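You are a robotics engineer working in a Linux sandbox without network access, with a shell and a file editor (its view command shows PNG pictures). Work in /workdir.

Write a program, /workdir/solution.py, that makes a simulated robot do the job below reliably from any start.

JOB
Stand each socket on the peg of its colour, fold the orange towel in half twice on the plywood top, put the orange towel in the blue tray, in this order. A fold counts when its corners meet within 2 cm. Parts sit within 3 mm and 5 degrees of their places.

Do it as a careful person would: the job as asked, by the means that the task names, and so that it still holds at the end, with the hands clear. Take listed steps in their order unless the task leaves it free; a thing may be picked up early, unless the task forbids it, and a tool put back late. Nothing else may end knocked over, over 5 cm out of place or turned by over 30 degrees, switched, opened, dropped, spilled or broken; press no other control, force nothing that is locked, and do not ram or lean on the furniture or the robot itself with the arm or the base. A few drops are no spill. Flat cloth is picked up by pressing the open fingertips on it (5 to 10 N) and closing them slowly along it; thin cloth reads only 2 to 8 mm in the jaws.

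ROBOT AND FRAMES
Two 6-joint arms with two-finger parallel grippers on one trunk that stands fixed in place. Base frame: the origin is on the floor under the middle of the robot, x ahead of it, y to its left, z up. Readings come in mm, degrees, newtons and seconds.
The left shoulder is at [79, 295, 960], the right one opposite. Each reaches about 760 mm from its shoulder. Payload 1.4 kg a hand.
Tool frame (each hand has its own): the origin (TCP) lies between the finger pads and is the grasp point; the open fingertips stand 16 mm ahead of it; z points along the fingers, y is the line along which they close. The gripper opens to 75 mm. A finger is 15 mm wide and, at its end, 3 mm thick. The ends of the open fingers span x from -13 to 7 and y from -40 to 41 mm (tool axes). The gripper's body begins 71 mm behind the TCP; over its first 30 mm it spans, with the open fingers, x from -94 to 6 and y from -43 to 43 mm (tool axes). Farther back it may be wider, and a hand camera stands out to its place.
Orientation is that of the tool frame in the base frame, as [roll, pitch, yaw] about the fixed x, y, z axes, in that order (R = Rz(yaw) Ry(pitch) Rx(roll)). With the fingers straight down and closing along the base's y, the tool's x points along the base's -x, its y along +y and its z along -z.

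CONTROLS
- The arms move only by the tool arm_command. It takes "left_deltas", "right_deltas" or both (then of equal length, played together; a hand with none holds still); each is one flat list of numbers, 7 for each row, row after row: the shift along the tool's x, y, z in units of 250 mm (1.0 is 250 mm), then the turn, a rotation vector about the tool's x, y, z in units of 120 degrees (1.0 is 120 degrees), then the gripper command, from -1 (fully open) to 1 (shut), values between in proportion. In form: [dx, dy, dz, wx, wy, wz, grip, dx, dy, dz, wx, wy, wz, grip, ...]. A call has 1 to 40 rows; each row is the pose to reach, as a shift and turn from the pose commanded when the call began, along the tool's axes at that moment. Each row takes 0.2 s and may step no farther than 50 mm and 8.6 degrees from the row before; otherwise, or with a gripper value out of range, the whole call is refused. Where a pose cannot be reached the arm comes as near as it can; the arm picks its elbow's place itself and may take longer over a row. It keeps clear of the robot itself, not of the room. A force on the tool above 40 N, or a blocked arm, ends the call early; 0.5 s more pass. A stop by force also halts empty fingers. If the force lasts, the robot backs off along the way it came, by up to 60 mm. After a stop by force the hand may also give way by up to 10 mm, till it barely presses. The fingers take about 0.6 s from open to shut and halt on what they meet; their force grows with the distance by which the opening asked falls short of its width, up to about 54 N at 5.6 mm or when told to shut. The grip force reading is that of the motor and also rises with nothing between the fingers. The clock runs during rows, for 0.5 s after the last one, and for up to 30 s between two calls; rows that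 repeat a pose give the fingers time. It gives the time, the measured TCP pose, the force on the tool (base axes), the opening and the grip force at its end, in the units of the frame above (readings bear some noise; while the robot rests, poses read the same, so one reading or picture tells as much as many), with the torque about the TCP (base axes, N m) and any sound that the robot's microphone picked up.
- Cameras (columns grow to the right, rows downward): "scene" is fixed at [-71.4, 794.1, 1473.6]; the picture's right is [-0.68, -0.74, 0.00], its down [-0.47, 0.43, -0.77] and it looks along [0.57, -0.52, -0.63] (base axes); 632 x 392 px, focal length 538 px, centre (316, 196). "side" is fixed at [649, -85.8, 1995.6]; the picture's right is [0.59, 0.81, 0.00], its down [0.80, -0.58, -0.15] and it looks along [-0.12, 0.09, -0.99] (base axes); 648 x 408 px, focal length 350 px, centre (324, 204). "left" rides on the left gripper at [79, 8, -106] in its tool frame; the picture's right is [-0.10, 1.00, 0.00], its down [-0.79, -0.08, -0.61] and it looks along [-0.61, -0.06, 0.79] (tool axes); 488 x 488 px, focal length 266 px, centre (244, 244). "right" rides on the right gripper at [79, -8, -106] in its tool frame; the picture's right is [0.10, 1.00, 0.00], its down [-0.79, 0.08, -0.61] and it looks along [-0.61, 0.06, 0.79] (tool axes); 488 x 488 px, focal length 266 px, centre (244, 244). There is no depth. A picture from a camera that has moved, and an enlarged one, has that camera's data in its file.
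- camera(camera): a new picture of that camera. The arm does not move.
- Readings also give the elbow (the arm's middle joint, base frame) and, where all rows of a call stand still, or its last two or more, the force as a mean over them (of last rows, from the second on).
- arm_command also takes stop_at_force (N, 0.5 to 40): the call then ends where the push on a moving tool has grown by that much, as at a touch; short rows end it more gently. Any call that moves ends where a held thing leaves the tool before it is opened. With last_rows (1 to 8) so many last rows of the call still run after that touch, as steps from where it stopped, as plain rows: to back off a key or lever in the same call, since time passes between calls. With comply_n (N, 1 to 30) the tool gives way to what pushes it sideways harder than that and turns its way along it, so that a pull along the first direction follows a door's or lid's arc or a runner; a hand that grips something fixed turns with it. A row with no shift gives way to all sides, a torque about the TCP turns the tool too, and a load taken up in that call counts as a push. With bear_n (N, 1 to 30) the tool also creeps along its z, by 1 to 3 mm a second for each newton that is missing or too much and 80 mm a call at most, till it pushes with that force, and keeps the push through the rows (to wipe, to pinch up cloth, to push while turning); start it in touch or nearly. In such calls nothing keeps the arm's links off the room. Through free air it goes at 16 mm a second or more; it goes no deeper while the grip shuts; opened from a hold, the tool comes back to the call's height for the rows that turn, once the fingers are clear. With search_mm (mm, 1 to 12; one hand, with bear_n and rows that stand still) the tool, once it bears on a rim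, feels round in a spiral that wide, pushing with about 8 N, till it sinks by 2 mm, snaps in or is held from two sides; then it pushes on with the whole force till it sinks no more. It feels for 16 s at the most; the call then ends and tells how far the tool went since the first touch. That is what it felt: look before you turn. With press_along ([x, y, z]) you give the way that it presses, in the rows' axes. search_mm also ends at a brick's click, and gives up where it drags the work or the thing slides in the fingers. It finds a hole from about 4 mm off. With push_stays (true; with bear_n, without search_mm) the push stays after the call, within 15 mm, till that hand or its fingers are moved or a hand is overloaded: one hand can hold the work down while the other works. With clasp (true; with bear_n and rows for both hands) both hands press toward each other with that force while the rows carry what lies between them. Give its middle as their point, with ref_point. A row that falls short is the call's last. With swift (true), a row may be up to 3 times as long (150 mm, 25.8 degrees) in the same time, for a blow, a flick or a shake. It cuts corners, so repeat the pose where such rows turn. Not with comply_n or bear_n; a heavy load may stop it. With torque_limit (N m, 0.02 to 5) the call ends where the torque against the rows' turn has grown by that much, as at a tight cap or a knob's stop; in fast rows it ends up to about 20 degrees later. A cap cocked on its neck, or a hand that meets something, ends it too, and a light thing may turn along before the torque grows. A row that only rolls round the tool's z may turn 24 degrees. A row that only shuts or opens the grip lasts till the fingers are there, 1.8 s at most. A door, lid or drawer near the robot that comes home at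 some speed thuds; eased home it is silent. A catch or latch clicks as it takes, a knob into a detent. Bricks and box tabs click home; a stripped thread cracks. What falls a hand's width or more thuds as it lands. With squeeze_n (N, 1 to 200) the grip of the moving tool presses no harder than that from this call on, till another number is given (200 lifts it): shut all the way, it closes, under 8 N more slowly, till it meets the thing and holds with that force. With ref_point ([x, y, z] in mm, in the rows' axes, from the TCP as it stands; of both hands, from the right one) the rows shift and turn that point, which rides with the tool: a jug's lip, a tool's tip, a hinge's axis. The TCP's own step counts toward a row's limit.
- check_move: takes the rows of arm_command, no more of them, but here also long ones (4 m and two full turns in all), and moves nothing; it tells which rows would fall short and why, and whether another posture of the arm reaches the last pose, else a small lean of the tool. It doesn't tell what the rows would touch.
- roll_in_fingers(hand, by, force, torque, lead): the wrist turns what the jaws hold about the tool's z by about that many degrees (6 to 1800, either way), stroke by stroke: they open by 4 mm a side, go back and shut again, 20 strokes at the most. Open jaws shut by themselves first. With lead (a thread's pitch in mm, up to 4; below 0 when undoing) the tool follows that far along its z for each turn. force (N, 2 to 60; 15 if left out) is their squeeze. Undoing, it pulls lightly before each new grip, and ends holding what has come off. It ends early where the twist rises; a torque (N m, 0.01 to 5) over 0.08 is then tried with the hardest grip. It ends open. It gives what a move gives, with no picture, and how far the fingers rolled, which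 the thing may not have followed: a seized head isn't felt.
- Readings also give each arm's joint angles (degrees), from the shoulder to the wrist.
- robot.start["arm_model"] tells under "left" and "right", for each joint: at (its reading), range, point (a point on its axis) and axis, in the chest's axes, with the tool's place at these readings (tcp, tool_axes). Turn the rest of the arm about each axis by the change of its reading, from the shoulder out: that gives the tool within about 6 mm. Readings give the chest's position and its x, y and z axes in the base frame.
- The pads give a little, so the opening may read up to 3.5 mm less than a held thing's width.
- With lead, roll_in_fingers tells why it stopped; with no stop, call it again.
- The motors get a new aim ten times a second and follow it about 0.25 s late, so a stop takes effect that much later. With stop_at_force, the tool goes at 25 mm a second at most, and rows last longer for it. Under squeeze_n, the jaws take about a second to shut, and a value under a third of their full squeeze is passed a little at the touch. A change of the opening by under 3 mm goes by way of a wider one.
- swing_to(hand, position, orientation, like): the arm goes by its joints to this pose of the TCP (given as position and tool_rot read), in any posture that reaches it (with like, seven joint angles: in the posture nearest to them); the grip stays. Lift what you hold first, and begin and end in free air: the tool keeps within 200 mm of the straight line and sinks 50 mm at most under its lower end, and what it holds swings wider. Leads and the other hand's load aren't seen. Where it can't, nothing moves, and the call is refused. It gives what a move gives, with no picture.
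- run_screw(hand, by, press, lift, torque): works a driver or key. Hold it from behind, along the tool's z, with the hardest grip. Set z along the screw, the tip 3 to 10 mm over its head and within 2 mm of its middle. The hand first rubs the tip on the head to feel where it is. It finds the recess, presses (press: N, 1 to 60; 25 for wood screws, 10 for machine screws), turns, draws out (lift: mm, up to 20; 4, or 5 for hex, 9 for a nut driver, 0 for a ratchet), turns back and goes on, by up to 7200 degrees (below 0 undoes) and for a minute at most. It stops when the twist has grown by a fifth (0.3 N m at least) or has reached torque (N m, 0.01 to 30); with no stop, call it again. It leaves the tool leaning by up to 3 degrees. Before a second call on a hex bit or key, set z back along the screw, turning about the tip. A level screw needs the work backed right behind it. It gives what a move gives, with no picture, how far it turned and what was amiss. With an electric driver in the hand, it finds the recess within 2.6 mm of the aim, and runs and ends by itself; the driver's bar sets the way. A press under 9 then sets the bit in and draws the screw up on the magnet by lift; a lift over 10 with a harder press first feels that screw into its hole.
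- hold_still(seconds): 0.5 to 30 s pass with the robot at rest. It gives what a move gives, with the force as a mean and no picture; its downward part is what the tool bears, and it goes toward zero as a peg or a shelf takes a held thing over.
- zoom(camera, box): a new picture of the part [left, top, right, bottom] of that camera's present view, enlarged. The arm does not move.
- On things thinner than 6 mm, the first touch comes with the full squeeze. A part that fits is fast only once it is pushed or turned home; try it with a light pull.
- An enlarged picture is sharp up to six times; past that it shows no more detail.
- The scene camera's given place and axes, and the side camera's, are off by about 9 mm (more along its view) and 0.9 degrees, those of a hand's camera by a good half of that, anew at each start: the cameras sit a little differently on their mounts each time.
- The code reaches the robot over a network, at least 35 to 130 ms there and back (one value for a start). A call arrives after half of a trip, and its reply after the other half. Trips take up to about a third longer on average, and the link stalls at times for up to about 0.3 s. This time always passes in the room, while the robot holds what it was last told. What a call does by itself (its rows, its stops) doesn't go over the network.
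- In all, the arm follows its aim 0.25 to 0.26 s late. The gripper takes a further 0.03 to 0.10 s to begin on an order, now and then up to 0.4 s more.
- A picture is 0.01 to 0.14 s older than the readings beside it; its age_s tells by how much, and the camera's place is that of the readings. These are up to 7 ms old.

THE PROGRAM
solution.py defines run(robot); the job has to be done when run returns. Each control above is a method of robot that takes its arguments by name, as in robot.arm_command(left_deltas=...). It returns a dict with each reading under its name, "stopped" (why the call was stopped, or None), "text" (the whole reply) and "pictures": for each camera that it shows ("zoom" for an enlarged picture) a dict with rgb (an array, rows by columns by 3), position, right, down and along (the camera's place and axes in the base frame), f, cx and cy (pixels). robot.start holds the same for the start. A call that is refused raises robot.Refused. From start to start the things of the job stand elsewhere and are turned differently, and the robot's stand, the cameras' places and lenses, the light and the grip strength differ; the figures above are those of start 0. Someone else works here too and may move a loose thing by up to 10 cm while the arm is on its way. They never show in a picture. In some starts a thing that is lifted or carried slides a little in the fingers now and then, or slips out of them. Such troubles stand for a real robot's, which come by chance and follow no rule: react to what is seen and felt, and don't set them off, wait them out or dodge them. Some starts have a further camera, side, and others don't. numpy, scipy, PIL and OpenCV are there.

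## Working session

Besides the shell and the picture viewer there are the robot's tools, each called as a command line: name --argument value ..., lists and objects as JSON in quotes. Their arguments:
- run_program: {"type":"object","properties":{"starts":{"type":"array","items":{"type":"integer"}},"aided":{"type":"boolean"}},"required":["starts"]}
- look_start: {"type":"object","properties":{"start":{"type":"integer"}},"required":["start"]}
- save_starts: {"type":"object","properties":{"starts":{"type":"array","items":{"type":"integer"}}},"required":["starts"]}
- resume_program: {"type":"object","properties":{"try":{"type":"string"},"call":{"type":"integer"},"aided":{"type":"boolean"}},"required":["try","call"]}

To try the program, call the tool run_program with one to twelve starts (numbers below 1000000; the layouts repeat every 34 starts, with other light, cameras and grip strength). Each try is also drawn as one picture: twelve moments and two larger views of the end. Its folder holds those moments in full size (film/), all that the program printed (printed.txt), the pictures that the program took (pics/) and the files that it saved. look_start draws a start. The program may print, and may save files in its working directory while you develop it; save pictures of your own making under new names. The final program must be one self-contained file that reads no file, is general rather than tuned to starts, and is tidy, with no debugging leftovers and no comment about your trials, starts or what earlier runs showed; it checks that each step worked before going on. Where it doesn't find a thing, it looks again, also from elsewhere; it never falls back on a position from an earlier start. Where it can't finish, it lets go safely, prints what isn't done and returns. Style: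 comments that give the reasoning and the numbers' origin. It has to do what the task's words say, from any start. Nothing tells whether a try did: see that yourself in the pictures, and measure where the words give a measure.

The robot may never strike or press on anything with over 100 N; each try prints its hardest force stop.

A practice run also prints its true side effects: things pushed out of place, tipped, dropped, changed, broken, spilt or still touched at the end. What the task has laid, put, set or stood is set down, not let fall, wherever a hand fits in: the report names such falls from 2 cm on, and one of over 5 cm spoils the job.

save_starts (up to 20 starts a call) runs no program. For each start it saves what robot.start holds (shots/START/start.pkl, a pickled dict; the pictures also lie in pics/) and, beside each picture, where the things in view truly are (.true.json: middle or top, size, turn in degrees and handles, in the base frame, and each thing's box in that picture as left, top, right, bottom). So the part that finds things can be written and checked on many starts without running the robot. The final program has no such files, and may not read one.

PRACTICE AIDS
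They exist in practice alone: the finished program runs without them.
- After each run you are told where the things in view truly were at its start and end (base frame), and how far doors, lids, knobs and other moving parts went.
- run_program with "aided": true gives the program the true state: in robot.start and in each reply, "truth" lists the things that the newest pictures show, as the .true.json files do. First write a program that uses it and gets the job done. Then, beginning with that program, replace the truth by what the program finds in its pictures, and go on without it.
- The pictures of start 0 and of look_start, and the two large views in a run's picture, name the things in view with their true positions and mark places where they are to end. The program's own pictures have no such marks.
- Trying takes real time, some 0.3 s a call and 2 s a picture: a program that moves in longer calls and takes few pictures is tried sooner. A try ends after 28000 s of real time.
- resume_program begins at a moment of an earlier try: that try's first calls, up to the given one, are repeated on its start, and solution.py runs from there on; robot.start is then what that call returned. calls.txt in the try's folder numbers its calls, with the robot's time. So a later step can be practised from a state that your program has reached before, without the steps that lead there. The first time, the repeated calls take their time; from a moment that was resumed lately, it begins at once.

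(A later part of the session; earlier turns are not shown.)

```bash
cd /workdir && cat src/g_cloth.py src/i_towel.py dev/e12.py dev/dbg.py
```

```text
# ---------------------------------------------------------------- handling cloth

TIP = np.array([4, 0, 16.])             # between the fingers' ends, in the tool's frame


def tip_pose(arm, tip, axes):
    """The pose with the fingertips at `tip`, leaning outward as far as the reach demands."""
    hinge = np.cross(unit(at_height(tip - arm.base, 0)), Z)
    for lean in range(0, 45, 3):
        leaning = turn(lean * hinge) @ axes
        if arm.reaches(tip - leaning @ TIP, leaning):
            return tip - leaning @ TIP, leaning
    return tip - axes @ TIP, axes


def tip_of(arm):
    place, axes = arm.pose()
    return place + axes @ TIP


def pinch(rig, arm, tip, axes, opening, newtons=6, drift=0):
    """Press the open fingertips down round `tip` and shut them slowly, raising a pleat."""
    place, axes = tip_pose(arm, at_height(tip, TABLE), axes)
    arm.grip = grip_for(opening)
    rig.move(arm, place + 24 * Z, axes, 25)
    rig.settle(arm, place + 22 * Z, axes, 2.5)
    rig.move(arm, place - Z, axes, 6, False)
    sideways = np.linalg.solve(arm.forward(arm.joints)[2], np.r_[np.zeros(3) + drift, 0, 0, 0])
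    for _ in range(4):                  # a pleat that gives way ends the call and the push with it
        rig.press(arm, newtons)
        note('  touch', tip_of(arm) - at_height(tip, TABLE), arm.pose()[1][2, 1] * 57, arm.force)  #D
        openings = [*np.arange(arm.width - 3.2, 0, -3.2), 0, 0]
        aims = [arm.aim + sideways * (arm.width - mm) / opening for mm in openings]
        if not rig.send({arm: aims}, grips=[grip_for(mm) for mm in openings]):
            break
    note('  pinch', arm.name, arm.width, tip_of(arm) - at_height(tip, TABLE) - drift)  #D


class Towel:
    """Folds the towel and draws it into the tray."""

    def __init__(self, rig, middle):
        self.rig, self.middle = rig, middle

    def outline_of(self, guess, mask_of, z, offsets):
        """Look straight along the table at a thing, and again if it was not in the middle."""
        rig, arm = self.rig, self.rig.right
        for _ in range(3):
            views = [rig.look_at(arm, guess + offset * X, 340 + abs(offset), 0, -bearing(guess - arm.base), above=22)
                     for offset in offsets]
            outline, area = footprint(views, mask_of, z)
            if outline is None or length(middle_of(outline) - guess) < 35:
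                break
            guess = middle_of(outline)
        return outline, area

    def survey(self, offsets=(0,)):
        """The towel's corners: near left, near right, far right, far left."""
        outline, self.area = self.outline_of(self.middle, cloth_mask, TABLE + 2, offsets)
        if outline is None:
            raise Trouble("the towel is nowhere to be seen")
        self.middle, corners = middle_of(outline), quadrangle(outline)
        corners = np.roll(corners, -np.argmax(corners @ (Y - X)), 0)
        note('towel', length(corners - np.roll(corners, -1, 0)).round(), int(self.area))  #D
        return corners

    def glide(self, hands, forward, way, step):
        """Move fingertips, {arm: (spot, axes)}, through (mm forward of the spot, mm high)."""
        return self.rig.follow({arm: [tip_pose(arm, at_height(spot + ahead * forward, TABLE + height), axes)
                                      for ahead, height in way] for arm, (spot, axes) in hands.items()}, step)

    def fold_over(self, hands, corners, forward, pile):
        for way, step in (((-135, 125), (-50, 60 + pile)), 15), (((-12, 28 + pile),), 12):
            self.glide(hands, forward, way, step)
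            for arm, (spot, axes) in hands.items():
                across = np.cross(Z, forward)
                outward = unit(forward + np.sign((corners[arm] - spot) @ across) * across)
                seen = corner_near(self.rig.look(arm), corners[arm], outward)
                note('  far', arm.name, arm.width, None if seen is None else seen - corners[arm])  #D
                if seen is not None:
                    hands[arm], corners[arm] = (spot + seen - corners[arm], axes), seen
        self.glide(hands, forward, [(0, 8 + pile)], 8)
        note('  laid', *[tip_of(arm) - at_height(h[0], TABLE) for arm, h in hands.items()]); tw('laid')  #D
        [self.rig.look(arm) for arm in hands]  #D
        self.rig.open_to({arm: 26 for arm in hands}, 2)
        self.glide(hands, forward, [(VAR['brush'], VAR['low'] + pile)], 10)
        self.glide(hands, forward, [(VAR['brush'] + 5, 40), (30, 100)], 20)
        [self.rig.look(arm) for arm in hands]  #D

    def first_fold(self):
        rig = self.rig
        corners = self.survey((70, -70))
        ahead = unit(corners[2] + corners[3] - corners[0] - corners[1])
        left = np.cross(Z, ahead)
        opening = VAR['open1']
        inward = {arm: (opening / 2 - 5) * ahead - 20 * arm.side * left for arm in rig.arms}
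        hands = {arm: (corner + inward[arm], hand_axes(bearing(ahead), 0, 90 * arm.side))
                 for arm, corner in zip(rig.arms, corners)}
        for arm in rig.arms:
            arm.grip = grip_for(opening)
        self.glide(hands, ahead, [(0, 75)], 35)
        own = {}
        for arm, guess in zip(rig.arms, corners):
            for attempt in range(3):
                corner = corner_near(rig.look(arm), guess, unit(arm.side * left - ahead))
                if corner is None:
                    raise Trouble("corner not seen")
                own[arm] = corner - guess
                pinch(rig, arm, corner + inward[arm], hands[arm][1], opening, 6, VAR['pin1'] * opening / 2 * ahead)
                if arm.width > .6:
                    break
                rig.open_to({arm: 40}, 4)
                self.glide({arm: hands[arm]}, ahead, [(0, 75)], 25)
        self.glide({arm: (spot + own[arm], axes) for arm, (spot, axes) in hands.items()}, ahead, [(0, 20)], 10)
        far, half = max(corners[:, 0].min() + 175, 470), length(corners[0] - corners[1]) / 2
        half = 185
        targets = {arm: own[arm] + [far, self.middle[1] + 10 + arm.side * half, TABLE + 1] for arm in rig.arms}
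        hands = {arm: (targets[arm] - [opening - 5, 18 * arm.side, 0], hand_axes(0, 0, 90 * arm.side)) for arm in rig.arms}
        self.glide(hands, X, [(-204, 135)], 15)
        self.fold_over(hands, targets, X, 0)
        rig.rest(rig.left)
        self.middle = at_height(targets[rig.right] + [-80, half, 0], TABLE)
        gaps('fold1', ((0, 3), (1, 2)))  #D

    def second_fold(self):
        rig, arm = self.rig, self.rig.right
        arm.grip = -1
        corners = self.survey()
        left = unit(corners[0] + corners[3] - corners[1] - corners[2])
        ahead = np.cross(left, Z)
        opening = VAR['open2']
        axes, inward = hand_axes(bearing(ahead), 0), (opening / 2 - VAR['out2']) * left - VAR['in2'] * ahead
        arm.grip = grip_for(opening)
        self.glide({arm: (corners[2] + inward, axes)}, ahead, [(25, 85)], 35)
        corner = corner_near(rig.look(arm), corners[2], unit(ahead - left))
        note('  corner', None if corner is None else corner - corners[2])  #D
        if corner is None:
            corner = corners[2]
        pinch(rig, arm, corner + inward, turn(VAR['tilt2'] * ahead) @ axes, opening, VAR['n2'], opening / 2 * left)
        inward = tip_of(arm) - corner
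        rig.look(arm, tip_of(arm), 2)  #D
        self.glide({arm: (corner + inward, axes)}, left, [(0, 20), (25, 45)], 12)
        rig.look(arm); note('  w', arm.width); tw('raised')  #D
        self.glide({arm: (corner + inward, axes)}, left, [(0, 140)], 15)
        rig.look(arm); note('  w', arm.width); tw('lifted')  #D
        target = corner + (inward @ left + 270 - (opening - 45)) * left
        hands = {arm: (target + (inward @ ahead - 1) * ahead - (opening - VAR['out2'] - 3) * left, axes)}
        targets = {arm: target}
        self.fold_over(hands, targets, left, 5)
        self.middle = at_height(targets[arm] - 80 * ahead - 92 * left, TABLE)
        gaps('fold2', ((0, 3), (1, 3), (2, 3)))  #D

    def to_tray(self):
        rig, arm = self.rig, self.rig.right
        arm.grip = -1
        rig.rest(arm)
        outline, _ = self.outline_of(find_roughly(rig, arm, tray_mask, 70000, "tray"), tray_mask, TABLE + 30, (50, -50))
        centre, size, yaw = cv2.minAreaRect(outline[:, :2].astype(np.float32))
        centre, inlet = at_height(centre, TABLE), turn(wrap(yaw, 90) * Z) @ -Y
        note('tray', centre - ttray()[0], np.array(size), wrap(yaw - ttray()[1], 90))  #D
        corners = self.survey()
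        ahead = unit(corners[2] - corners[1])
        left = np.cross(Z, ahead)
        opening = VAR['open3']
        spot, axes = (corners[1] + corners[2]) / 2 + (opening / 2 - 6) * left, hand_axes(bearing(ahead), 0)
        arm.grip = grip_for(opening)
        self.glide({arm: (spot, axes)}, left, [(0, 70)], 35)
        pinch(rig, arm, spot, turn(VAR['tilt3'] * ahead) @ axes, opening, 7, (opening / 2 + VAR['more3']) * left)
        spot = tip_of(arm); gaps('pinched', ((0, 3), (1, 3), (2, 3)))  #D
        rig.look(arm)  #D
        high = VAR['high']
        self.glide({arm: (spot, axes)}, -left, [(0, 20), (15, high)], 15)
        hands = {arm: (centre, hand_axes(bearing(inlet) + 90, 0))}
        self.glide(hands, inlet, [(max(-170, (spot - centre) @ inlet + 60), high), (-40, high)], 15)
        rig.look(arm); gaps('rim', ((0, 3), (1, 3), (2, 3)))  #D
        self.glide(hands, inlet, [(45, 45), (72, 18)], 12)
        note('  w', arm.width); rig.look(arm)  #D
        rig.open_to({arm: 40}, 2)
        self.glide(hands, inlet, [(72, 100)], 15)
        arm.grip = -1
        self.middle = centre
        self.survey()
        gaps('end', ((0, 3), (1, 3), (2, 3)))  #D


STARTS=[43,69,71,72,75,76,78,82,83,84,85,86]
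def run(robot):
    global VAR
    rig=Rig(spy(robot)); quiet()
    k=[s%34 for s in STARTS].index(layout())
    VAR=dict(open1=(24,30,40)[k%3],pin1=k//6,brush=50,low=(12,5)[k%2],open2=(38,46,54)[k//4],out2=8,tilt2=0.5,n2=7,in2=75,open3=(32,44,56)[k//2%3],tilt3=0,more3=(0,5)[k%2],high=60); print(k,VAR)
    try:
        rig.rest(*rig.arms)
        towel=find_roughly(rig,rig.left,cloth_mask,117000,'towel')
        rail=calibrate_on_rail(rig,rig.left,towel)
        try:
            S=Sockets(rig,rig.left,rail)
            if k%2 and k<11:
                S.survey(6)
                for i,h,f in((6,(-60,60,0)[k%3],k%4==1),(k//2,(0,-45,45)[k%3],k%4!=1)):
                    if i in S.loose: lay_down(S,i,h,f)
                S.loose={}
            S.run()
        except Exception:
            import traceback; print(traceback.format_exc())
        rig.rest(rig.left)
        towel=find_roughly(rig,rig.right,cloth_mask,117000,'towel')
        calibrate_on_towel(rig,rig.right,towel)
        t=Towel(rig,towel); t.first_fold(); t.second_fold(); t.to_tray()
    except Exception:
        import traceback; print(traceback.format_exc())
    finally: dump()
import pickle
LOG=[]; CALLS=[]
class Spy:
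    def __init__(s,robot): s.r=robot; s.start=robot.start; s.Refused=robot.Refused; s.last=robot.start; s.n=0; s.tr={}; s.note(robot.start)
    def note(s,r):
        for t in r.get('truth') or []: s.tr[t['name']]=t
    def __getattr__(s,k):
        def f(**kw):
            r=getattr(s.r,k)(**kw); s.n+=1; s.note(r)
            if 't' in r: s.last=r
            CALLS.append((s.n,k,kw,{a:b for a,b in r.items() if a not in('pictures','truth')}))
            if r.get('stopped'): print('  [%d %s]'%(s.n,r['stopped'][11:].replace('; the commanded pose is now the measured one','')))
            return r
        return f
_vi=View.__init__
def _init(self,picture,arm=None):
    _vi(self,picture,arm)
    if not any(picture is p for p in SPY.start['pictures'].values()):
        LOG.append(dict(n=SPY.n,picture=picture,place=self.place,axes=self.axes,arm=arm and arm.name,joints=arm and arm.joints.copy(),way=arm and arm.way.copy(),errors=arm and arm.errors.copy(),width=arm and arm.width,pose=arm and arm.pose(),truth=dict(SPY.tr)))
View.__init__=_init
np.set_printoptions(precision=1,suppress=True,linewidth=200)
def spy(robot):
    global SPY
    SPY=Spy(robot); return SPY
def dump(): pickle.dump((SPY.start,LOG),open('log.pkl','wb')); pickle.dump(CALLS,open('calls.pkl','wb'))
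def snap(at,half=120,cam='scene'):
    v=View(SPY.start['pictures'][cam]); u=v.project(np.array(at,float)); h=half*v.f/length(v.place-at)
    hh=np.array([h*1.6,h]); u=np.clip(u,hh,v.size-hh)
    View(SPY.zoom(camera=cam,box=[int(x) for x in (*(u-hh),*(u+hh))])['pictures']['zoom'])
def own():
    SPY.hold_still(seconds=0.5); t=SPY.tr['orange towel']; return np.array(t['own_corners'])
def tw(tag):
    c=own(); t=SPY.tr['orange towel']; print(SPY.n,tag,c.astype(int).tolist(),t.get('lies_open'),t.get('top_z'),{k:v for k,v in t.items() if k not in('name','centre','corners','own_corners','lies_open','top_z','box')}); return c
def note(*a): print(SPY.n,*[round(float(x),2) if isinstance(x,(float,np.floating)) else x for x in a])
def tsock(k):
    t=SPY.tr.get(COLOURS[k]+' banded socket'); return np.array(t['centre'])-19*Z if t else np.zeros(3)
_spy=spy
def spy(robot):
    global TRAIL
    s=_spy(robot); t=s.tr.get('plywood top'); TRAIL=np.array([t['top'][0]-26,t['top'][1]+342,0]) if t else np.zeros(3)
    return s
def tw(tag):
    if 'orange towel' in SPY.tr: c=own(); print(SPY.n,tag,c.astype(int).tolist(),SPY.tr['orange towel'].get('top_z'))
def gaps(tag,pairs):
    if 'orange towel' in SPY.tr:
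        c=own(); t=SPY.tr['orange towel']; print(SPY.n,'GAP',tag,*[(c[a]-c[b]).astype(int) for a,b in pairs],c[3].astype(int),t.get('lies_open'),t.get('top_z'))
def ttray():
    t=SPY.tr.get('blue tray'); return (np.array(t.get('top') or t['centre']),t['yaw']) if t else (np.zeros(3),0)
def quiet():
    import sys,builtins
    f=open('out.txt','w'); p=builtins.print
    globals()['print']=lambda *a,**k:p(*a,file=f,flush=True,**k)
def layout():
    return int(np.argmin(length(np.array([[354, 391, 580, -20], [438, 337, 630, 30], [388, 375, 630, 30], [325, 280, 530, -20], [489, 423, 630, 30], [442, 241, 580, -20], [476, 207, 630, -70], [367, 231, 580, -120], [468, 206, 580, -20], [365, 467, 530, 80], [400, 396, 580, -20], [264, 437, 480, 30], [371, 387, 580, -20], [316, 132, 530, -120], [444, 333, 580, -70], [375, 100, 580, -70], [403, 542, 530, -20], [473, 525, 580, 30], [429, 282, 530, 30], [301, 406, 480, -20], [276, 151, 480, -20], [457, 336, 580, 30], [360, 418, 530, -70], [321, 343, 530, 30], [402, 138, 580, -70], [402, 518, 480, 30], [466, 400, 580, -70], [468, 282, 630, -70], [432, 196, 580, -120], [321, 479, 480, -20], [518, 356, 630, -70], [445, 84, 580, -120], [349, 224, 530, -20], [352, 437, 580, 30]])-[*SPY.tr['orange banded socket']['centre'][:2],*SPY.tr['plywood top']['top'][:2]])))
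def lay_down(S,index,heading,flip):
    # practice only: put a socket on its side
    rig,arm=S.rig,S.arm; foot=S.loose[index]; a,b=(-20,40) if flip else (38,-22)
    for h in sorted(range(-90,91,15),key=abs):
        if S.has_room(index,foot+28*Z,hand_axes(h,a)):
            spot,h2=S.free_place(index,heading,[b]); A,B=hand_axes(h,a),hand_axes(h2,b)
            S.shift_fallen(index,(foot+28*Z,A),(spot+(RADIUS[index]*.87+1)*Z+B@A.T@(28*Z),B)); return
    note('cannot lay',index)
```

```bash
cd /workdir && cat src/c_view.py src/d_towelview.py
```

```text
# ---------------------------------------------------------------- pictures

class View:
    """A picture together with the place and axes of its camera."""

    def __init__(self, picture, arm=None):
        self.rgb = cv2.GaussianBlur(picture["rgb"].astype(np.float32), (0, 0), 0.7)
        self.hsv = cv2.cvtColor(self.rgb / 255, cv2.COLOR_RGB2HSV)
        self.f = picture["f"]
        self.centre = np.array([picture["cx"], picture["cy"]]) - 0.5   # of pixel middles
        self.size = np.array(self.rgb.shape[1::-1])
        self.place = np.array(picture["position"], float)
        self.axes = np.array([picture[k] for k in ("right", "down", "along")], float).T
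        self.arm = arm
        if arm:
            self.joints, self.way = arm.joints.copy(), arm.way.copy()
            self.update()

    def update(self):
        """Place a hand camera by the arm's present calibration."""
        self.place, self.axes = self.arm.camera(self.joints, self.way)

    def project(self, points, pose=None):
        place, axes = pose or (self.place, self.axes)
        local = (np.asarray(points) - place) @ axes
        return local[..., :2] / np.maximum(local[..., 2:], 1) * self.f + self.centre

    def ray(self, pixels):
        flat = (np.asarray(pixels, float) - self.centre) / self.f
        return np.concatenate([flat, np.ones(flat.shape[:-1] + (1,))], -1) @ self.axes.T

    def cast(self, pixels, z):
        """Where the pixels' rays meet the level z."""
        ray = self.ray(pixels)
        return self.place + ray * (z - self.place[2]) / np.minimum(ray[..., 2:], -1e-3)

    def shows(self, pixels, margin=2):
        return ((pixels > margin) & (pixels < self.size - 1 - margin)).all(-1)

    def sample(self, image, pixels, how=cv2.INTER_LINEAR):
        grid = pixels.reshape(len(pixels), -1, 2).astype(np.float32)
        found = cv2.remap(image, grid, None, how, borderMode=cv2.BORDER_REPLICATE)
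        return found.reshape(pixels.shape[:-1] + image.shape[2:])

    def likeness(self, colour):
        """From 0 to 1 for each pixel: how well it matches a band's or label's colour."""
        hue, saturation, value = cv2.split(self.hsv)
        if colour == "white":
            return np.clip((.3 - saturation) / .08, 0, 1) * np.clip((value - .3) / .1, 0, 1)
        middle, spread, least = HUE[colour]
        return (np.clip(2.5 - 2 * np.abs(wrap(hue - middle)) / spread, 0, 1)
                * np.clip(.5 + (saturation - least) / .12, 0, 1) * np.clip((value - .1) / .06, 0, 1))

    def edges(self, points, along, outward, tint, reach):
        """Find a model's edges to a fraction of a pixel.

        Across each projected edge point, look within `reach` pixels for the steepest
        outward fall of the colour `tint`. Gives pixels, their normals, and which count.
        """
        pixels = self.project(points)
        tangent = unit(self.project(points + .05 * along) - pixels)
        normal = tangent[:, ::-1] * [1, -1]
        normal *= np.sign(((self.project(points + .05 * outward) - pixels) * normal).sum(1))[:, None]
        steps = np.arange(-reach - .5, reach + .51, .25)
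        line = pixels[:, None] + steps[:, None] * normal[:, None]
        profile = sum(self.sample(self.rgb, line + side * tangent[:, None], cv2.INTER_CUBIC)
                      for side in (-1, 0, 1)) / 3
        profile = (profile * np.broadcast_to(tint, points.shape)[:, None]).sum(2)
        fall, steps = profile[:, :-4] - profile[:, 4:], steps[2:-2]
        peak = np.argmax(fall * np.exp(-.3 * (steps / reach) ** 2), 1)
        height = fall[np.arange(len(peak)), peak]
        weight = np.clip(fall - .6 * height[:, None], 0, None) * (abs(steps - steps[peak, None]) < 2) + 1e-9
        offset = (weight * steps).sum(1) / weight.sum(1)
        good = (height > 4) & (peak > 0) & (peak < len(steps) - 1) & self.shows(pixels, reach)
        return pixels + offset[:, None] * normal, normal, good


def robust_fit(residuals, start, prior, scale, rounds=4):
    """Gauss-Newton that gives outliers little say; `prior(x)` is in standard deviations."""
    x = np.array(start, float)
    for _ in range(rounds):
        weight = 1 / (1 + (residuals(x) / scale) ** 2) / scale

        def weighted(v):
            return np.r_[residuals(v) * weight, prior(v)]
        now = weighted(x)
        slope = np.array([(weighted(x + 1e-3 * e) - now) / 1e-3 for e in np.eye(len(x))]).T
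        x -= np.linalg.lstsq(slope, now, rcond=None)[0]
    return x


# ---------------------------------------------------------------- the rail

class Rail:
    """The peg rail, given by its middle peg's x and y and its turn."""

    def __init__(self, pose):
        self.pose = np.array(pose, float)
        self.axes = turn(pose[2] * Z)
        self.pegs = at_height(pose, RAIL_TOP) + np.outer(PEG_Y, self.axes[:, 1])
        self.labels = self.pegs + self.axes[:, :2] @ LABEL_FROM_PEG

    def spot(self, x, y):
        """The point of the table so far behind and left of the middle peg."""
        return at_height(self.pose, TABLE) + self.axes @ [x, y, 0]


def label_spots(view):
    """Patches of a label's colour and about its size, with black around them."""
    spots = []
    value = view.hsv[..., 2]
    for index, colour in enumerate(COLOURS[:-1]):       # white is too like the numerals
        count, patches, stats, middles = cv2.connectedComponentsWithStats(
            (view.likeness(colour) > .5).astype(np.uint8))
        for k in np.flatnonzero(stats[1:count, 4] >= 6) + 1:
            here, right, down = view.cast(middles[k] + [[0, 0], [1, 0], [0, 1]], RAIL_TOP)
            area = stats[k, 4] * length(np.cross(right - here, down - here))
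            if 50 < area < 400:
                patch = (patches == k).astype(np.uint8)
                around = cv2.dilate(patch, np.ones((7, 7))) > cv2.dilate(patch, np.ones((3, 3)))
                if np.median(value[around]) < .85 * np.median(value[patch > 0]):
                    spots.append((index, here))
    return spots


def label_middle(view, guess, axes):
    """The pixel at the middle of the square label near `guess`, or None if it is hidden."""
    sides = [(sign * axes[:, k], axes[:, 1 - k]) for k in (0, 1) for sign in (1, -1)]
    outward, along = (np.repeat([side[k] for side in sides], 5, 0) for k in (0, 1))
    outline = LABEL_HALF * (outward + along * np.tile(np.linspace(-.6, .6, 5), 4)[:, None])
    per_mm = view.f / length(guess - view.place)
    fit = np.zeros(5)                   # shift in x and y; growth and shear by blur and camera error

    def model(v):
        return guess + at_height(v, 0) + outline @ [[1 + v[2], v[4], 0], [v[4], 1 + v[3], 0], Z]
    for reach in (3, 1.5):
        colour = view.sample(view.rgb, view.project([guess + at_height(fit, 0)]))[0]
        # Without its grey part, a colour does not blur into the white numeral beside it.
        tint = unit(colour - colour.mean() * (np.ptp(colour) > .3 * colour.max()))
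        found, normal, good = view.edges(model(fit), along, outward, tint, max(2, reach * per_mm))

        def misfit(v):
            return ((view.project(model(v)) - found) * normal).sum(1) * good
        fit = robust_fit(misfit, fit, lambda v: v / [5, 5, .1, .1, .05], reach * per_mm / 3)
    agree = (good & (abs(misfit(fit)) < max(.6, .5 * per_mm))).reshape(4, 5).sum(1)
    if agree.min() >= 2 and agree.sum() >= 14 and abs(fit[2:4]).max() < .27:
        return view.project(guess + at_height(fit, 0))
    return None


def find_labels(view):
    """The rail's labels as {colour index: pixel}; empty if fewer than three are seen.

    Two patches fix a row; the row that most patches fit, at the true scale, is the
    rail. The leaflet prints the same row smaller, and with no wood in front of it.
    """
    spots = label_spots(view)
    best, best_score = None, 2
    for i, first in spots:
        for j, second in spots:
            step = (first - second) / (PEG_Y[i] - PEG_Y[j] + 1e-9)
            if j <= i or not .78 < length(step) < 1.25:
                continue
            row = first + np.outer(PEG_Y - PEG_Y[i], step)
            matched = {k: p for k, p in spots if length(p - row[k]) < 5}
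            score = len(matched) - 4 * abs(length(step) - 1)
            if score > best_score and np.median(
                    view.sample(view.hsv, view.project(row + 32 * np.cross(Z, step)))[:, 1]) > .25:
                best, best_score = (row, matched, unit(step)), score
    if best is None:
        return {}
    row, matched, along = best
    axes = np.array([np.cross(along, Z), along, Z]).T
    found = {k: label_middle(view, matched.get(k, row[k]), axes) for k in range(len(COLOURS))}
    found = {k: pixel for k, pixel in found.items() if pixel is not None}
    return found if len(found) >= 3 else {}


def rail_from(view, labels):
    """The rail that puts its labels where this view shows them."""
    points = view.cast(list(labels.values()), RAIL_TOP)
    along, middle = np.polyfit(PEG_Y[list(labels)], points[:, :2], 1)
    yaw = bearing(along) - 90
    return Rail([*(middle - turn(yaw * Z)[:2, :2] @ LABEL_FROM_PEG), yaw])


# ---------------------------------------------------------------- sockets in pictures

# A socket's flank mirrors the wood, so only its flat end and its band show well. Blue
# less 0.4 red is near zero on wood, towel and dark things, and high on bare steel.
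STEEL = np.array([-.4, 0, 1], np.float32)


def spokes(view, foot, axis, angles):
    """Unit vectors round a socket's axis; angle 0 faces the camera."""
    sight = view.place - foot
    facing = unit(sight - (sight * axis).sum(-1, keepdims=True) * axis)
    a = np.radians(angles)[:, None]
    return np.cos(a) * facing[..., None, :] + np.sin(a) * np.cross(axis, facing)[..., None, :]


def flank(view, foot, axis, radius, heights):
    """Pixels on the near side of one or many sockets, at these heights over the foot."""
    around = radius * spokes(view, foot, axis, np.linspace(-50, 50, 7))
    return view.project(np.concatenate(
        [(foot + h * axis)[..., None, :] + around for h in heights], -2))


def ring_scores(view, middle, half, radii):
    """How much each place round `middle` looks like a steel disc's centre, per radius.

    The picture is laid out on the level of `middle` at 1 mm a cell, where the end of a
    standing socket is a true circle. Gives the cells' places and scores up to 1.
    """
    pad = 19
    xs, ys = (middle[k] + np.arange(-half[k] - pad, half[k] + pad + 1.) for k in (0, 1))
    cells = np.stack(np.meshgrid(xs, ys, [middle[2]]), -1)[:, :, 0]
    pixels = view.project(cells)
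    steel = view.sample(view.rgb @ STEEL, pixels)
    inner = np.s_[pad:-pad, pad:-pad]
    size, centre = steel[inner].shape[::-1], (np.array(steel.shape[::-1]) - 1) / 2
    angles = np.linspace(0, 2 * np.pi, 20, endpoint=False)
    scores = []
    for radius in radii:
        falls = [cv2.getRectSubPix(steel, size, tuple(centre + (radius - 1) * way))
                 - cv2.getRectSubPix(steel, size, tuple(centre + (radius + 1.3) * way))
                 for way in np.c_[np.cos(angles), np.sin(angles)]]
        scores.append(np.clip(np.array(falls) / 16, -1, 1).mean(0))
    return cells[inner], np.array(scores) * view.shows(pixels[inner])


def fit_socket(view, index, foot, axis, slack):
    """Fit a socket's end and band to the picture's edges.

    `slack` is how far off the guess may be: mm in x, y and z, degrees about x, y and z.
    Gives the foot, the axis and the share of the edges that agree.
    """
    radius, pivot = RADIUS[index], foot + 28 * axis
    per_mm = view.f / length(pivot - view.place)
    whole = spokes(view, foot, axis, np.arange(0, 360, 10))
    near = spokes(view, foot, axis, np.arange(-70, 71, 10))
    band, steel = (np.median(view.sample(view.rgb, flank(view, foot, axis, radius, h)), 0)
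                   for h in ((21, 26), (12, 34)))
    parts = [(near, BAND[0], -axis, unit(band - steel)), (near, BAND[1], axis, unit(band - steel))]
    for height, out in ((HEIGHT, axis), (0, -axis)):
        if unit(view.place - foot - height * axis) @ out > .12:
            parts.append((whole, height, whole, STEEL))
    points = np.vstack([foot + h * axis + radius * ring for ring, h, _, _ in parts]) - pivot
    along = np.vstack([np.cross(axis, part[0]) for part in parts])
    outward, tint = (np.vstack([np.broadcast_to(part[k], part[0].shape) for part in parts])
                     for k in (2, 3))

    def model(v):
        return pivot + v[:3] + points @ turn(v[3:]).T
    fit = np.zeros(6)
    for reach in (2, 1.2, .8):
        found, normal, good = view.edges(model(fit), along, outward, tint, max(1.75, reach * per_mm))

        def misfit(v):
            return ((view.project(model(v)) - found) * normal).sum(1) * good
        fit = robust_fit(misfit, fit, lambda v: v / slack, max(.5, reach * per_mm / 3))
    agree = np.mean(good & (abs(misfit(fit)) < max(.7, .35 * per_mm)))
    axis = turn(fit[3:]) @ axis
    return pivot + fit[:3] - 28 * axis, axis, agree


def paler(view, band, bare):
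    """From 0 to 1: whether the pixels `band` are white, that is, far paler than the steel."""
    band, bare = (np.percentile(view.sample(view.rgb, pixels).min(-1), 30, -1) for pixels in (band, bare))
    return np.clip((band / (bare + 1) - 1.2) / .5, 0, 1)


def band_matches(view, band, bare):
    """From 0 to 1 for each colour: how well it fits the band of a standing socket.

    Light from the wood tints band and steel alike, so their ratio keeps the band's colour.
    """
    red, green, blue = np.log((np.median(view.sample(view.rgb, band), 0) + 5)
                              / (np.median(view.sample(view.rgb, bare), 0) + 5))
    tint = np.array([red - green, blue - green])
    coloured = np.clip((length(tint) - .15 - .3 * max(green, 0)) / .2, 0, 1)
    nearness = np.clip(1.5 - abs(wrap(bearing(tint) - BAND_TINT)) / 20, 0, 1)
    return np.r_[coloured * nearness, (1 - coloured) * paler(view, band, bare)]


def standing_sockets(view, middle, half, ignore=()):
    """Sockets that stand within `half` of `middle`, on its level: {colour index: (foot, score)}."""
    radii = np.array([10.5, 11.5, 13, 14.6, 16])
    cells, scores = ring_scores(view, middle + HEIGHT * Z, half, radii)
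    score = scores.max(0).astype(np.float32)
    peaks = (score > .6) & (score == cv2.dilate(score, np.ones((19, 19))))
    found = {}
    for row, column in zip(*np.nonzero(peaks)):
        foot, radius = cells[row, column] - HEIGHT * Z, radii[scores[:, row, column].argmax()]
        top = view.project(cells[row, column])
        if any(length(view.cast(top, other[2] + HEIGHT) - HEIGHT * Z - other) < 15 for other in ignore):
            continue
        band, bare = (flank(view, foot, Z, radius, h) for h in ((22, 25), (10,)))
        match = band_matches(view, band, bare) * (abs(RADIUS - radius) < 2.3)
        index = int(match.argmax())
        merit = score[row, column] ** 2 * match[index] * min(1, length(band[3] - bare[3]) / 5)   # 0 from above
        if match[index] > .4 and view.shows(bare).all() and merit > found.get(index, (0, .2))[1]:
            found[index] = foot, merit
    return found


def lying_socket(view, index, middle, reach):
    """The likeliest socket on its side within `reach` of `middle`: foot, axis and score.

    Bare steel runs from the band to both ends, the longer part to the foot; wood is all round.
    """
    radius, wood = RADIUS[index], wood_mask(view).astype(np.float32)
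    blur = np.clip(2.5 * length(middle - view.place) / view.f, 1.5, 4.5)       # mm
    likeness = view.likeness(COLOURS[index])
    grey = np.clip((view.rgb[..., 2] / (view.rgb[..., 0] + 1) - .72) / .12, 0, 1)

    def grid(centre, half, step):
        steps = np.arange(-half, half + .1, step)
        return centre + np.stack(np.meshgrid(steps, steps, [0]), -1).reshape(-1, 3)

    def best_of(bands, headings):
        axes = np.tile([turn(heading * Z) @ X for heading in headings], (len(bands), 1))
        feet = np.repeat(bands, len(headings), 0) - np.mean(BAND) * axes
        band, bare, beyond = (flank(view, feet, axes, radius, heights) for heights in (
            (BAND[0] + blur, BAND[1] - blur), (blur, BAND[0] - blur, BAND[1] + blur, HEIGHT - blur),
            (-2 - blur, HEIGHT + 2 + blur)))
        beside = view.project((feet + np.mean(BAND) * axes)[:, None]
                              + (radius + 2 + blur) * spokes(view, feet, axes, [-90, 90]))
        match = view.sample(likeness, band).mean(-1) * (paler(view, band, bare) if COLOURS[index] == "white" else 1)
        around = (view.sample(wood, beyond).mean(-1) * 2 + view.sample(wood, beside).mean(-1)) / 3
        scores = match * view.sample(grey, bare).mean(-1) ** 2 * around ** 2 * view.shows(beyond).all(-1)
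        best = scores.argmax()
        return feet[best], axes[best], scores[best]
    bands = grid(middle + radius * Z, reach, 3)
    near_wood = cv2.blur(wood, (int(60 * view.f / length(middle - view.place)),) * 2) > .3
    bands = bands[view.sample(likeness * near_wood, view.project(bands)) * view.shows(view.project(bands)) > .5]
    if not len(bands):
        return None, None, 0
    foot, axis, _ = best_of(bands[::len(bands) // 600 + 1], range(0, 360, 20))
    return best_of(grid(foot + np.mean(BAND) * axis, 3, 1), range(0, 360, 4))


# ---------------------------------------------------------------- towel, tray and fingers in pictures

def cloth_mask(view):
    """Under every light the towel's hue stays below 22 degrees and the wood's above 28."""
    hue, saturation, value = cv2.split(view.hsv)
    return (abs(hue - 15) < 10) & (saturation > .25) & (saturation * value > .13)


def wood_mask(view):
    hue, saturation, value = cv2.split(view.hsv)
    return (abs(hue - 40) < 15) & (saturation > .15) & (saturation * value > .04)


def tray_mask(view):
    hue, saturation, value = cv2.split(view.hsv)
    return (abs(hue - 211) < 13) & (saturation > .38) & (saturation * value > .08)


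def largest_patch(mask):
    mask = cv2.morphologyEx(mask.astype(np.uint8), cv2.MORPH_OPEN, np.ones((3, 3)))
    outlines = cv2.findContours(mask, cv2.RETR_EXTERNAL, cv2.CHAIN_APPROX_NONE)[0]
    return max(outlines, key=cv2.contourArea)[:, 0].astype(float) if outlines else None


def footprint(views, mask_of, z):
    """The outline of the largest patch that the views show on the level z, and its area.

    The views are laid out on a 2 mm grid that covers what the arms can reach.
    """
    cells = np.stack(np.meshgrid(np.arange(150., 900, 2), np.arange(-850., 850, 2), [z]), -1)[:, :, 0]
    covered = False
    for view in views:
        pixels = view.project(cells)
        covered = covered | view.shows(pixels) & (view.sample(mask_of(view).astype(np.float32), pixels) > .5)
    outline = largest_patch(covered)
    if outline is None:
        return None, 0
    return cells[tuple(outline.astype(int).T[::-1])], 4 * cv2.contourArea(outline.astype(np.float32))


def middle_of(points):
    return at_height(cv2.minAreaRect(points[:, :2].astype(np.float32))[0], TABLE)


def quadrangle(points):
    """The four points that span the largest area, counter-clockwise."""
    hull = cv2.convexHull(points[:, :2].astype(np.float32))[:, 0].astype(float)
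    box = cv2.boxPoints(cv2.minAreaRect(hull.astype(np.float32))).astype(float)
    corners = sorted(box, key=lambda p: bearing(p - box.mean(0)))
    for k in list(range(4)) * 3:
        chord = corners[(k + 1) % 4] - corners[k - 1]
        corners[k] = hull[np.argmax(hull @ [chord[1], -chord[0]])]
    return np.array([at_height(corner, points[0, 2]) for corner in corners])


CLOTH = np.array([.45, -.8, .35], np.float32)           # high on the towel, near zero on wood


def corner_pixels(view):
    """Corners of the flat towel: where two straight edges with wood outside meet squarely."""
    outline = largest_patch(cloth_mask(view))
    if outline is None:
        return []
    polygon = cv2.approxPolyDP(outline.astype(np.float32), 3, True)[:, 0]
    corners, wood, found = view.cast(polygon, TABLE + 1), wood_mask(view).astype(np.float32), []
    for k, corner in enumerate(corners):
        sides = corners[[(k + 1) % len(corners), k - 1]] - corner
        ways = unit(sides)
        if abs(ways[0] @ ways[1]) > .35 or length(sides).min() < 25:
            continue
        lines = []
        for side, way, inward in zip(sides, ways, ways[::-1]):
            points = corner + np.outer(np.linspace(5, min(70, length(side) - 3), 24), way)
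            pixels, normals, good = view.edges(points, way, -inward, CLOTH, 5)
            good &= view.sample(wood, pixels + 3.5 * normals) > .5
            if good.sum() >= 14:
                dx, dy, x, y = cv2.fitLine(pixels[good].astype(np.float32), cv2.DIST_L1, 0, .01, .01).ravel()
                line = np.array([dy, -dx, dx * y - dy * x])
                if (abs(pixels[good] @ line[:2] + line[2]) < .8).sum() >= 13:
                    lines.append(line)
        if len(lines) == 2:
            crossing = np.cross(*lines)
            found.append(crossing[:2] / crossing[2])
    return found


def corner_near(view, guess, outward, reach=50):
    """The towel's farthest point along `outward` within `reach` of `guess`, or None if
    that point is not backed by bare wood and so may be only where the view ends."""
    outline = largest_patch(cloth_mask(view))
    if outline is None:
        return None
    places = view.cast(outline, guess[2])
    places = places[length(places - guess) < reach]
    if len(places) < 30:
        return None
    corner = places[np.argmax(places @ outward)]
    around = view.project([corner + 7 * turn(angle * Z) @ outward for angle in range(-90, 91, 20)])
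    bare = view.sample(wood_mask(view).astype(np.float32), around) * view.shows(around)
    return corner if bare.mean() > .75 else None


FINGERTIPS = np.array([[5.5, -39.3, 15.5], [5.5, 39.3, 15.5]])


def fingertip_pixels(view):
    """The two open fingertips as seen against the towel, or None."""
    place, axes = view.arm.true_pose(view.joints, view.way)
    warmth, per_mm, found = view.rgb[..., 0] - view.rgb[..., 2], view.f / 145, []
    grid = np.stack(np.meshgrid(np.arange(-13, 13, .15), np.arange(-13, 16, .15)), -1)
    for guess in view.project(place + FINGERTIPS @ axes.T):
        pixels = guess + grid * per_mm
        patch = view.sample(warmth, pixels, cv2.INTER_CUBIC)
        behind = np.percentile(patch, 70)
        outline = largest_patch(patch < behind / 2)
        if behind < 35 or outline is None:
            return None
        top = outline[:, 1].min()
        tip = outline[outline[:, 1] < top + 8, 0]
        if top < 3 or outline[:, 1].max() < len(grid) - 2 or np.ptp(tip) > 45:
            return None
        found.append(pixels[int(top), int(round(tip.mean()))])
    return np.array(found)
```

```bash
cd /workdir && cat src/e_rig.py src/f_survey.py
```

```text
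# ---------------------------------------------------------------- moving and looking

def between(first, second, share):
    """The pose this share of the way from one pose to another."""
    return (first[0] + share * (second[0] - first[0]),
            turn(share * turn_vector(second[1] @ first[1].T)) @ first[1])


def steps_between(first, second, mm, degrees):
    return int(max(length(second[0] - first[0]) / mm,
                   length(turn_vector(second[1] @ first[1].T)) / degrees)) + 1


def as_deltas(origin, rows):
    """Rows of (place, axes, grip) in arm_command's form, from the commanded pose `origin`."""
    start, frame = origin[:2]
    return [float(value) for place, axes, grip in rows for value in
            (*frame.T @ (place - start) / 250, *turn_vector(frame.T @ axes) / 120, grip)]


def grip_for(opening):
    return float(np.clip(1 - 2 * opening / 75, -1, 1))


class Rig:
    """The robot, commanded in true poses."""

    def __init__(self, robot):
        self.robot = robot
        self.left, self.right = self.arms = [Arm(robot.start, name) for name in ("left", "right")]
        self.fixed = [name for name in ("scene", "side") if name in robot.start["pictures"]]

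    def send(self, aims, grips=None, **options):
        """Play lists of joint aims, {arm: aims}, of equal length. Gives why it stopped, or None."""
        poses = {arm: [arm.forward(arm.aim)] for arm in aims}
        for number, row in enumerate(zip(*aims.values())):
            ends = {arm: (poses[arm][-1], arm.forward(aim)[:2]) for arm, aim in zip(aims, row)}
            count = max(steps_between(*pair, 48, 8.2) for pair in ends.values())    # a row's limits
            for arm, pair in ends.items():
                arm.grip = grips[number] if grips else arm.grip
                poses[arm] += [(*between(*pair, (k + 1) / count), arm.grip) for k in range(count)]
        for first in range(0, len(poses[arm]) - 1, 40):
            deltas = {}
            for arm, chain in poses.items():
                origin, *rows = chain[first:first + 41]
                deltas[arm.name + "_deltas"] = as_deltas(origin, rows)
            reply = self.robot.arm_command(**deltas, **options)
            for arm in self.arms:
                arm.read(reply)
            if reply["stopped"]:
                break
        for arm in self.arms:           # a stop resets the command of both arms
            arm.aim = arm.joints if reply["stopped"] else aims.get(arm, [arm.aim])[-1]
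        return reply["stopped"]

    def follow(self, paths, step=35, free=True):
        """Move through lists of true poses, {arm: poses}, at `step` mm a row.

        Each joint's aim leads by its friction. After a move through `free` air, what is
        left over corrects that figure, and the next move starts from where the arm is.
        """
        tracks = {arm: [arm.joints - PLAY * arm.way] for arm in paths}
        last = {arm: arm.pose() for arm in paths}
        for row in zip(*paths.values()):
            count = max(steps_between(last[arm], pose, step, min(6.5, step / 2.5))
                        for arm, pose in zip(paths, row))
            for arm, pose in zip(paths, row):
                for k in range(count):
                    tracks[arm].append(arm.joints_for(*between(last[arm], pose, (k + 1) / count),
                                                      tracks[arm][-1])[0])
                last[arm] = pose
        return self.play(tracks, free)

    def play(self, tracks, free):
        aims, before = {arm: [] for arm in tracks}, {arm: arm.way for arm in tracks}
        for arm, track in tracks.items():
            for earlier, joints in zip(track, track[1:]):
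                arm.way = np.clip(arm.way + (joints - earlier) / .05, -1, 1)
                aims[arm].append(joints + (arm.friction + PLAY) * arm.way)
        stopped = self.send(aims)
        if free and not stopped:
            for arm, track in tracks.items():
                short = np.clip(track[-1] + PLAY * arm.way - arm.joints, -.6, .6)
                arm.friction = np.clip(arm.friction + .08 * short * (arm.way - before[arm]),
                                       .4 * FRICTION, 1.7 * FRICTION)
                off = arm.joints + arm.friction * arm.way - arm.aim
                arm.aim = arm.aim + off - np.clip(.35 * off, -.2, .2)   # that part is chance
        return stopped

    def move(self, arm, place, axes, step=35, free=True):
        return self.follow({arm: [(place, axes)]}, step, free)

    def settle(self, arm, place, axes, within):
        """Bring the tool to `within` mm of a pose, ready to go straight down from it.

        Friction is only predictable in a joint that has just moved. So every joint steps
        back a little and runs up to its angle from the side that it will go on from.
        """
        goal = arm.joints_for(place, axes, arm.joints)[0]
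        onward = arm.joints_for(place - 10 * Z, axes, goal)[0] - goal
        back = goal - np.where(onward < -.02, -1, 1) * [.3, .5, .5, .6, .5, .5]
        for _ in range(3):
            track = [arm.joints - PLAY * arm.way, back, back, (back + goal) / 2, goal]
            if self.play({arm: track}, True) or length((arm.pose()[0] - place) * [1, 1, .5]) < within:
                return

    def can_reach(self, arm, place, axes):
        """Whether the joints reach this pose and the robot's own body leaves room for it."""
        joints, reached = arm.joints_for(place, axes, margin=5)
        deltas = as_deltas(arm.forward(arm.aim), [(*arm.forward(joints)[:2], arm.grip)])
        return reached and "fall short" not in self.robot.check_move(**{arm.name + "_deltas": deltas})["text"]

    def press(self, arm, newtons):
        """Bear down where the tool stands.

        A deeper aim would make the soft wrist skid. Instead each joint is aimed off by
        just the angle at which its spring gives its share of the force.
        """
        torque = -newtons * np.degrees(arm.forward(arm.joints)[2][2]) / 1000
        arm.way = np.clip(torque / STIFFNESS / arm.friction, -1, 1)
        aim = arm.joints + torque / STIFFNESS + arm.friction * arm.way
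        self.send({arm: [(arm.aim + aim) / 2, aim, aim]})

    def open_to(self, openings, rows=3, **options):
        """Set the fingers, {arm: mm}, and leave the arms' aims as they are."""
        for arm, opening in openings.items():
            arm.grip = grip_for(opening)
        return self.send({arm: [arm.aim] * rows for arm in openings}, **options)

    def look(self, arm, at=None, zoom=1):
        """A hand camera's picture, enlarged round the point `at` if one is given."""
        if at is None:
            return View(self.robot.camera(camera=arm.name)["pictures"][arm.name], arm)
        whole = View(self.robot.start["pictures"][arm.name], arm)
        half = whole.size / 2 / zoom
        middle = np.clip(whole.project(at), half, whole.size - half)
        box = [int(round(edge)) for edge in (*middle - half, *middle + half)]
        return View(self.robot.zoom(camera=arm.name, box=box)["pictures"]["zoom"], arm)

    def rest_pose(self, arm):
        """High over the table's front, on the arm's own side, clear of everything."""
        return at_height(arm.base + 220 * X + 30 * arm.side * Y, TABLE + 235), hand_axes(0, 15)

    def rest(self, *arms):
        self.follow({arm: [self.rest_pose(arm)] for arm in arms})

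    def view_pose(self, arm, target, distance, lean, swing=0, roll=0, above=24):
        """A pose that shows `target` so many degrees above the picture's middle, clear of
        the fingers. A hand that leans more reaches farther, so it leans as it must."""
        lens, lens_axes = arm.mount()
        sight = lens_axes @ turn(above * X) @ Z
        for nearer in (1, .85, .7):
            for more in (0, 5, 10, -5, 15, -10, 20, 25, 30, 40):
                axes = hand_axes(bearing(target - arm.base) + swing, lean + more, roll)
                place = target - axes @ (lens + nearer * distance * sight)
                if place[0] > 200 and place[2] > TABLE + 85 and arm.reaches(place, axes):
                    return place, axes
        return self.rest_pose(arm)

    def look_at(self, arm, target, distance, lean, swing=0, roll=0, above=24, zoom=1):
        self.move(arm, *self.view_pose(arm, target, distance, lean, swing, roll, above))
        return self.look(arm, target if zoom > 1 else None, zoom)


# ---------------------------------------------------------------- calibration

# How large Arm.errors tend to be. The hand's 2 to 6 degrees arise in the wrist.
ERROR_SPREAD = np.array([.3, .3, .3, 2.5, 1.5, 3.5, 7, 4, 7, .35, .35, .35, 3])


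def calibrate(arm, tips, sightings, rail=None):
    """Fit the arm's errors so that all its views agree on what lies on the table.

    `tips` is a view with its fingertip pixels, which tie the camera to the fingers.
    `sightings` are (view, {name: pixel}); a name is ("label", k) on the rail, or
    (kind, k, z) for a point of unknown place at the height z. Gives the rail, those
    points, and the typical misfit in standard deviations.
    """
    casts = {}
    for view, seen in sightings:
        for name in seen:
            if name[0] != "label":
                casts.setdefault(name, []).append(view.cast(seen[name], name[2])[:2])
    x = np.r_[arm.errors, rail.pose if rail else np.zeros(3),
              np.ravel([np.median(points, 0) for points in casts.values()])]

    def unpack(v):
        arm.set_errors(v[:13])
        places = {name: at_height(xy, name[2]) for name, xy in zip(casts, v[16:].reshape(-1, 2))}
        return {**places, **{("label", k): p for k, p in enumerate(Rail(v[13:16]).labels)}}

    def misfit(view, seen, places, nudge=0):
        pose = arm.camera(view.joints + nudge, view.way)
        return (view.project([places[name] for name in seen], pose) - list(seen.values())).ravel()

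    # Besides 0.5 px on each point, each view has about 0.12 degrees of chance in each joint.
    weights, places = [], unpack(x)
    for view, seen in sightings:
        chance = np.array([misfit(view, seen, places, .12 * e) - misfit(view, seen, places) for e in np.eye(6)])
        values, vectors = np.linalg.eigh(chance.T @ chance + .25 * np.eye(2 * len(seen)))
        weights.append(vectors / np.sqrt(values) @ vectors.T)

    def residuals(v):
        places = unpack(v)
        return np.concatenate([w @ misfit(*s, places) for w, s in zip(weights, sightings)] + [
            (tips[0].project(FINGERTIPS, arm.mount()) - tips[1]).ravel() * 400 / tips[0].f])
    for scale in (100, 8, 4):           # ever less say for outliers, such as a point that was moved
        x = robust_fit(residuals, x, lambda v: v[:13] / ERROR_SPREAD / scale, scale, 3)
    quality = np.percentile(abs(residuals(x)), 85)
    for view, _ in sightings:
        view.update()
    return Rail(x[13:16]), unpack(x), quality


# ---------------------------------------------------------------- first look round

def look_round(rig, arm):
    """Views of the table: first the fixed cameras', then this hand's as it sweeps it."""
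    for name in rig.fixed:
        yield View(rig.robot.camera(camera=name)["pictures"][name])
    for reach in (480, 560, 380):
        for heading in (0, 35, -30):
            target = at_height(arm.base + reach * turn(-arm.side * heading * Z) @ X, TABLE)
            yield rig.look_at(arm, target, 400, 20)


def find_roughly(rig, arm, mask_of, area, name):
    """The middle of the patch that has about this area, to a few cm."""
    best = None, 0
    for view in look_round(rig, arm):
        best = max(best, footprint([view], mask_of, TABLE), key=lambda patch: patch[1])
        if best[1] > .7 * area:
            break
    if best[1] < .2 * area:
        raise Trouble(f"the {name} is nowhere to be seen")
    return middle_of(best[0])


def see_fingertips(rig, arm, towel):
    """The fingertips against the towel. Two views must agree, as a sheen can look like one."""
    rig.open_to({arm: 75})
    seen = []
    for distance, swing in ((340, 0), (310, 15), (310, -15), (280, 30), (280, -30), (260, 0)):
        rig.move(arm, *rig.view_pose(arm, towel, distance, 10, swing, above=7))
        place, axes = arm.pose()
        view = rig.look(arm, place + axes @ FINGERTIPS.mean(0), 2)
        pixels = fingertip_pixels(view)
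        if pixels is not None:
            if any(abs(pixels - view.centre - earlier).max() < 2.5 for earlier in seen):
                return view, pixels
            seen.append(pixels - view.centre)
    raise Trouble(f"the {arm.name} fingertips cannot be made out")


def name_corners(view, known):
    """The towel's corners in a view, named after the nearest of those seen so far."""
    seen = {}
    for pixel in corner_pixels(view):
        place = view.cast(pixel, TABLE + 1.5)
        if not known or length(np.array(known) - place).min() > 120:
            known.append(place)
        seen["corner", int(length(np.array(known) - place).argmin()), TABLE + 1.5] = pixel
    return seen


def calibrate_on_towel(rig, arm, towel):
    tips, known = see_fingertips(rig, arm, towel), []
    views = [rig.look_at(arm, towel, distance, lean, swing * arm.side, 0, 20)
             for distance, lean, swing in ((400, 20, -25), (420, 25, 30), (440, 0, 0))]
    near = towel + [-150, 170 * arm.side, 0]
    for distance, lean, roll in ((330, 0, 0), (220, 25, 0), (220, 0, -50), (210, 0, 70)):
        views.append(rig.look_at(arm, near, distance, lean, 0, roll * arm.side))
    sightings = [(view, name_corners(view, known)) for view in views]
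    misfit = calibrate(arm, tips, [s for s in sightings if s[1]])[2]
    note('cal', [len(s[1]) for s in sightings], arm.errors, misfit)  #D


def find_rail(rig, arm):
    for view in look_round(rig, arm):
        labels = find_labels(view)
        if labels:
            view = rig.look_at(arm, rail_from(view, labels).labels[3], 340, 15)
            labels = find_labels(view)
        if len(labels) >= 5:
            return rail_from(view, labels)
    raise Trouble("the peg rail is nowhere to be seen")


def calibrate_on_rail(rig, arm, towel):
    """Calibrate the arm that sets the sockets on the rail's labels. Gives the rail."""
    tips, rail, sightings = see_fingertips(rig, arm, towel), find_rail(rig, arm), []
    for label, distance, lean, swing, roll, above in (
            (3, 340, 15, 0, 0, 24), (3, 270, 10, 0, 45, 24), (3, 270, 10, 0, -45, 24),
            (1, 210, 25, -25, 0, 24), (5, 210, 25, 25, 0, 24), (5, 330, 25, 25, 0, 12),
            (1, 330, 25, -25, 0, 12)):
        view = rig.look_at(arm, rail.labels[label], distance, lean, swing, roll, above)
        sightings.append((view, {("label", k): pixel for k, pixel in find_labels(view).items()}))
    rail, _, misfit = calibrate(arm, tips, [s for s in sightings if s[1]], rail)
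    note('rail', [len(s[1]) for s in sightings], rail.pose - TRAIL, arm.errors, misfit)  #D
    return rail
```

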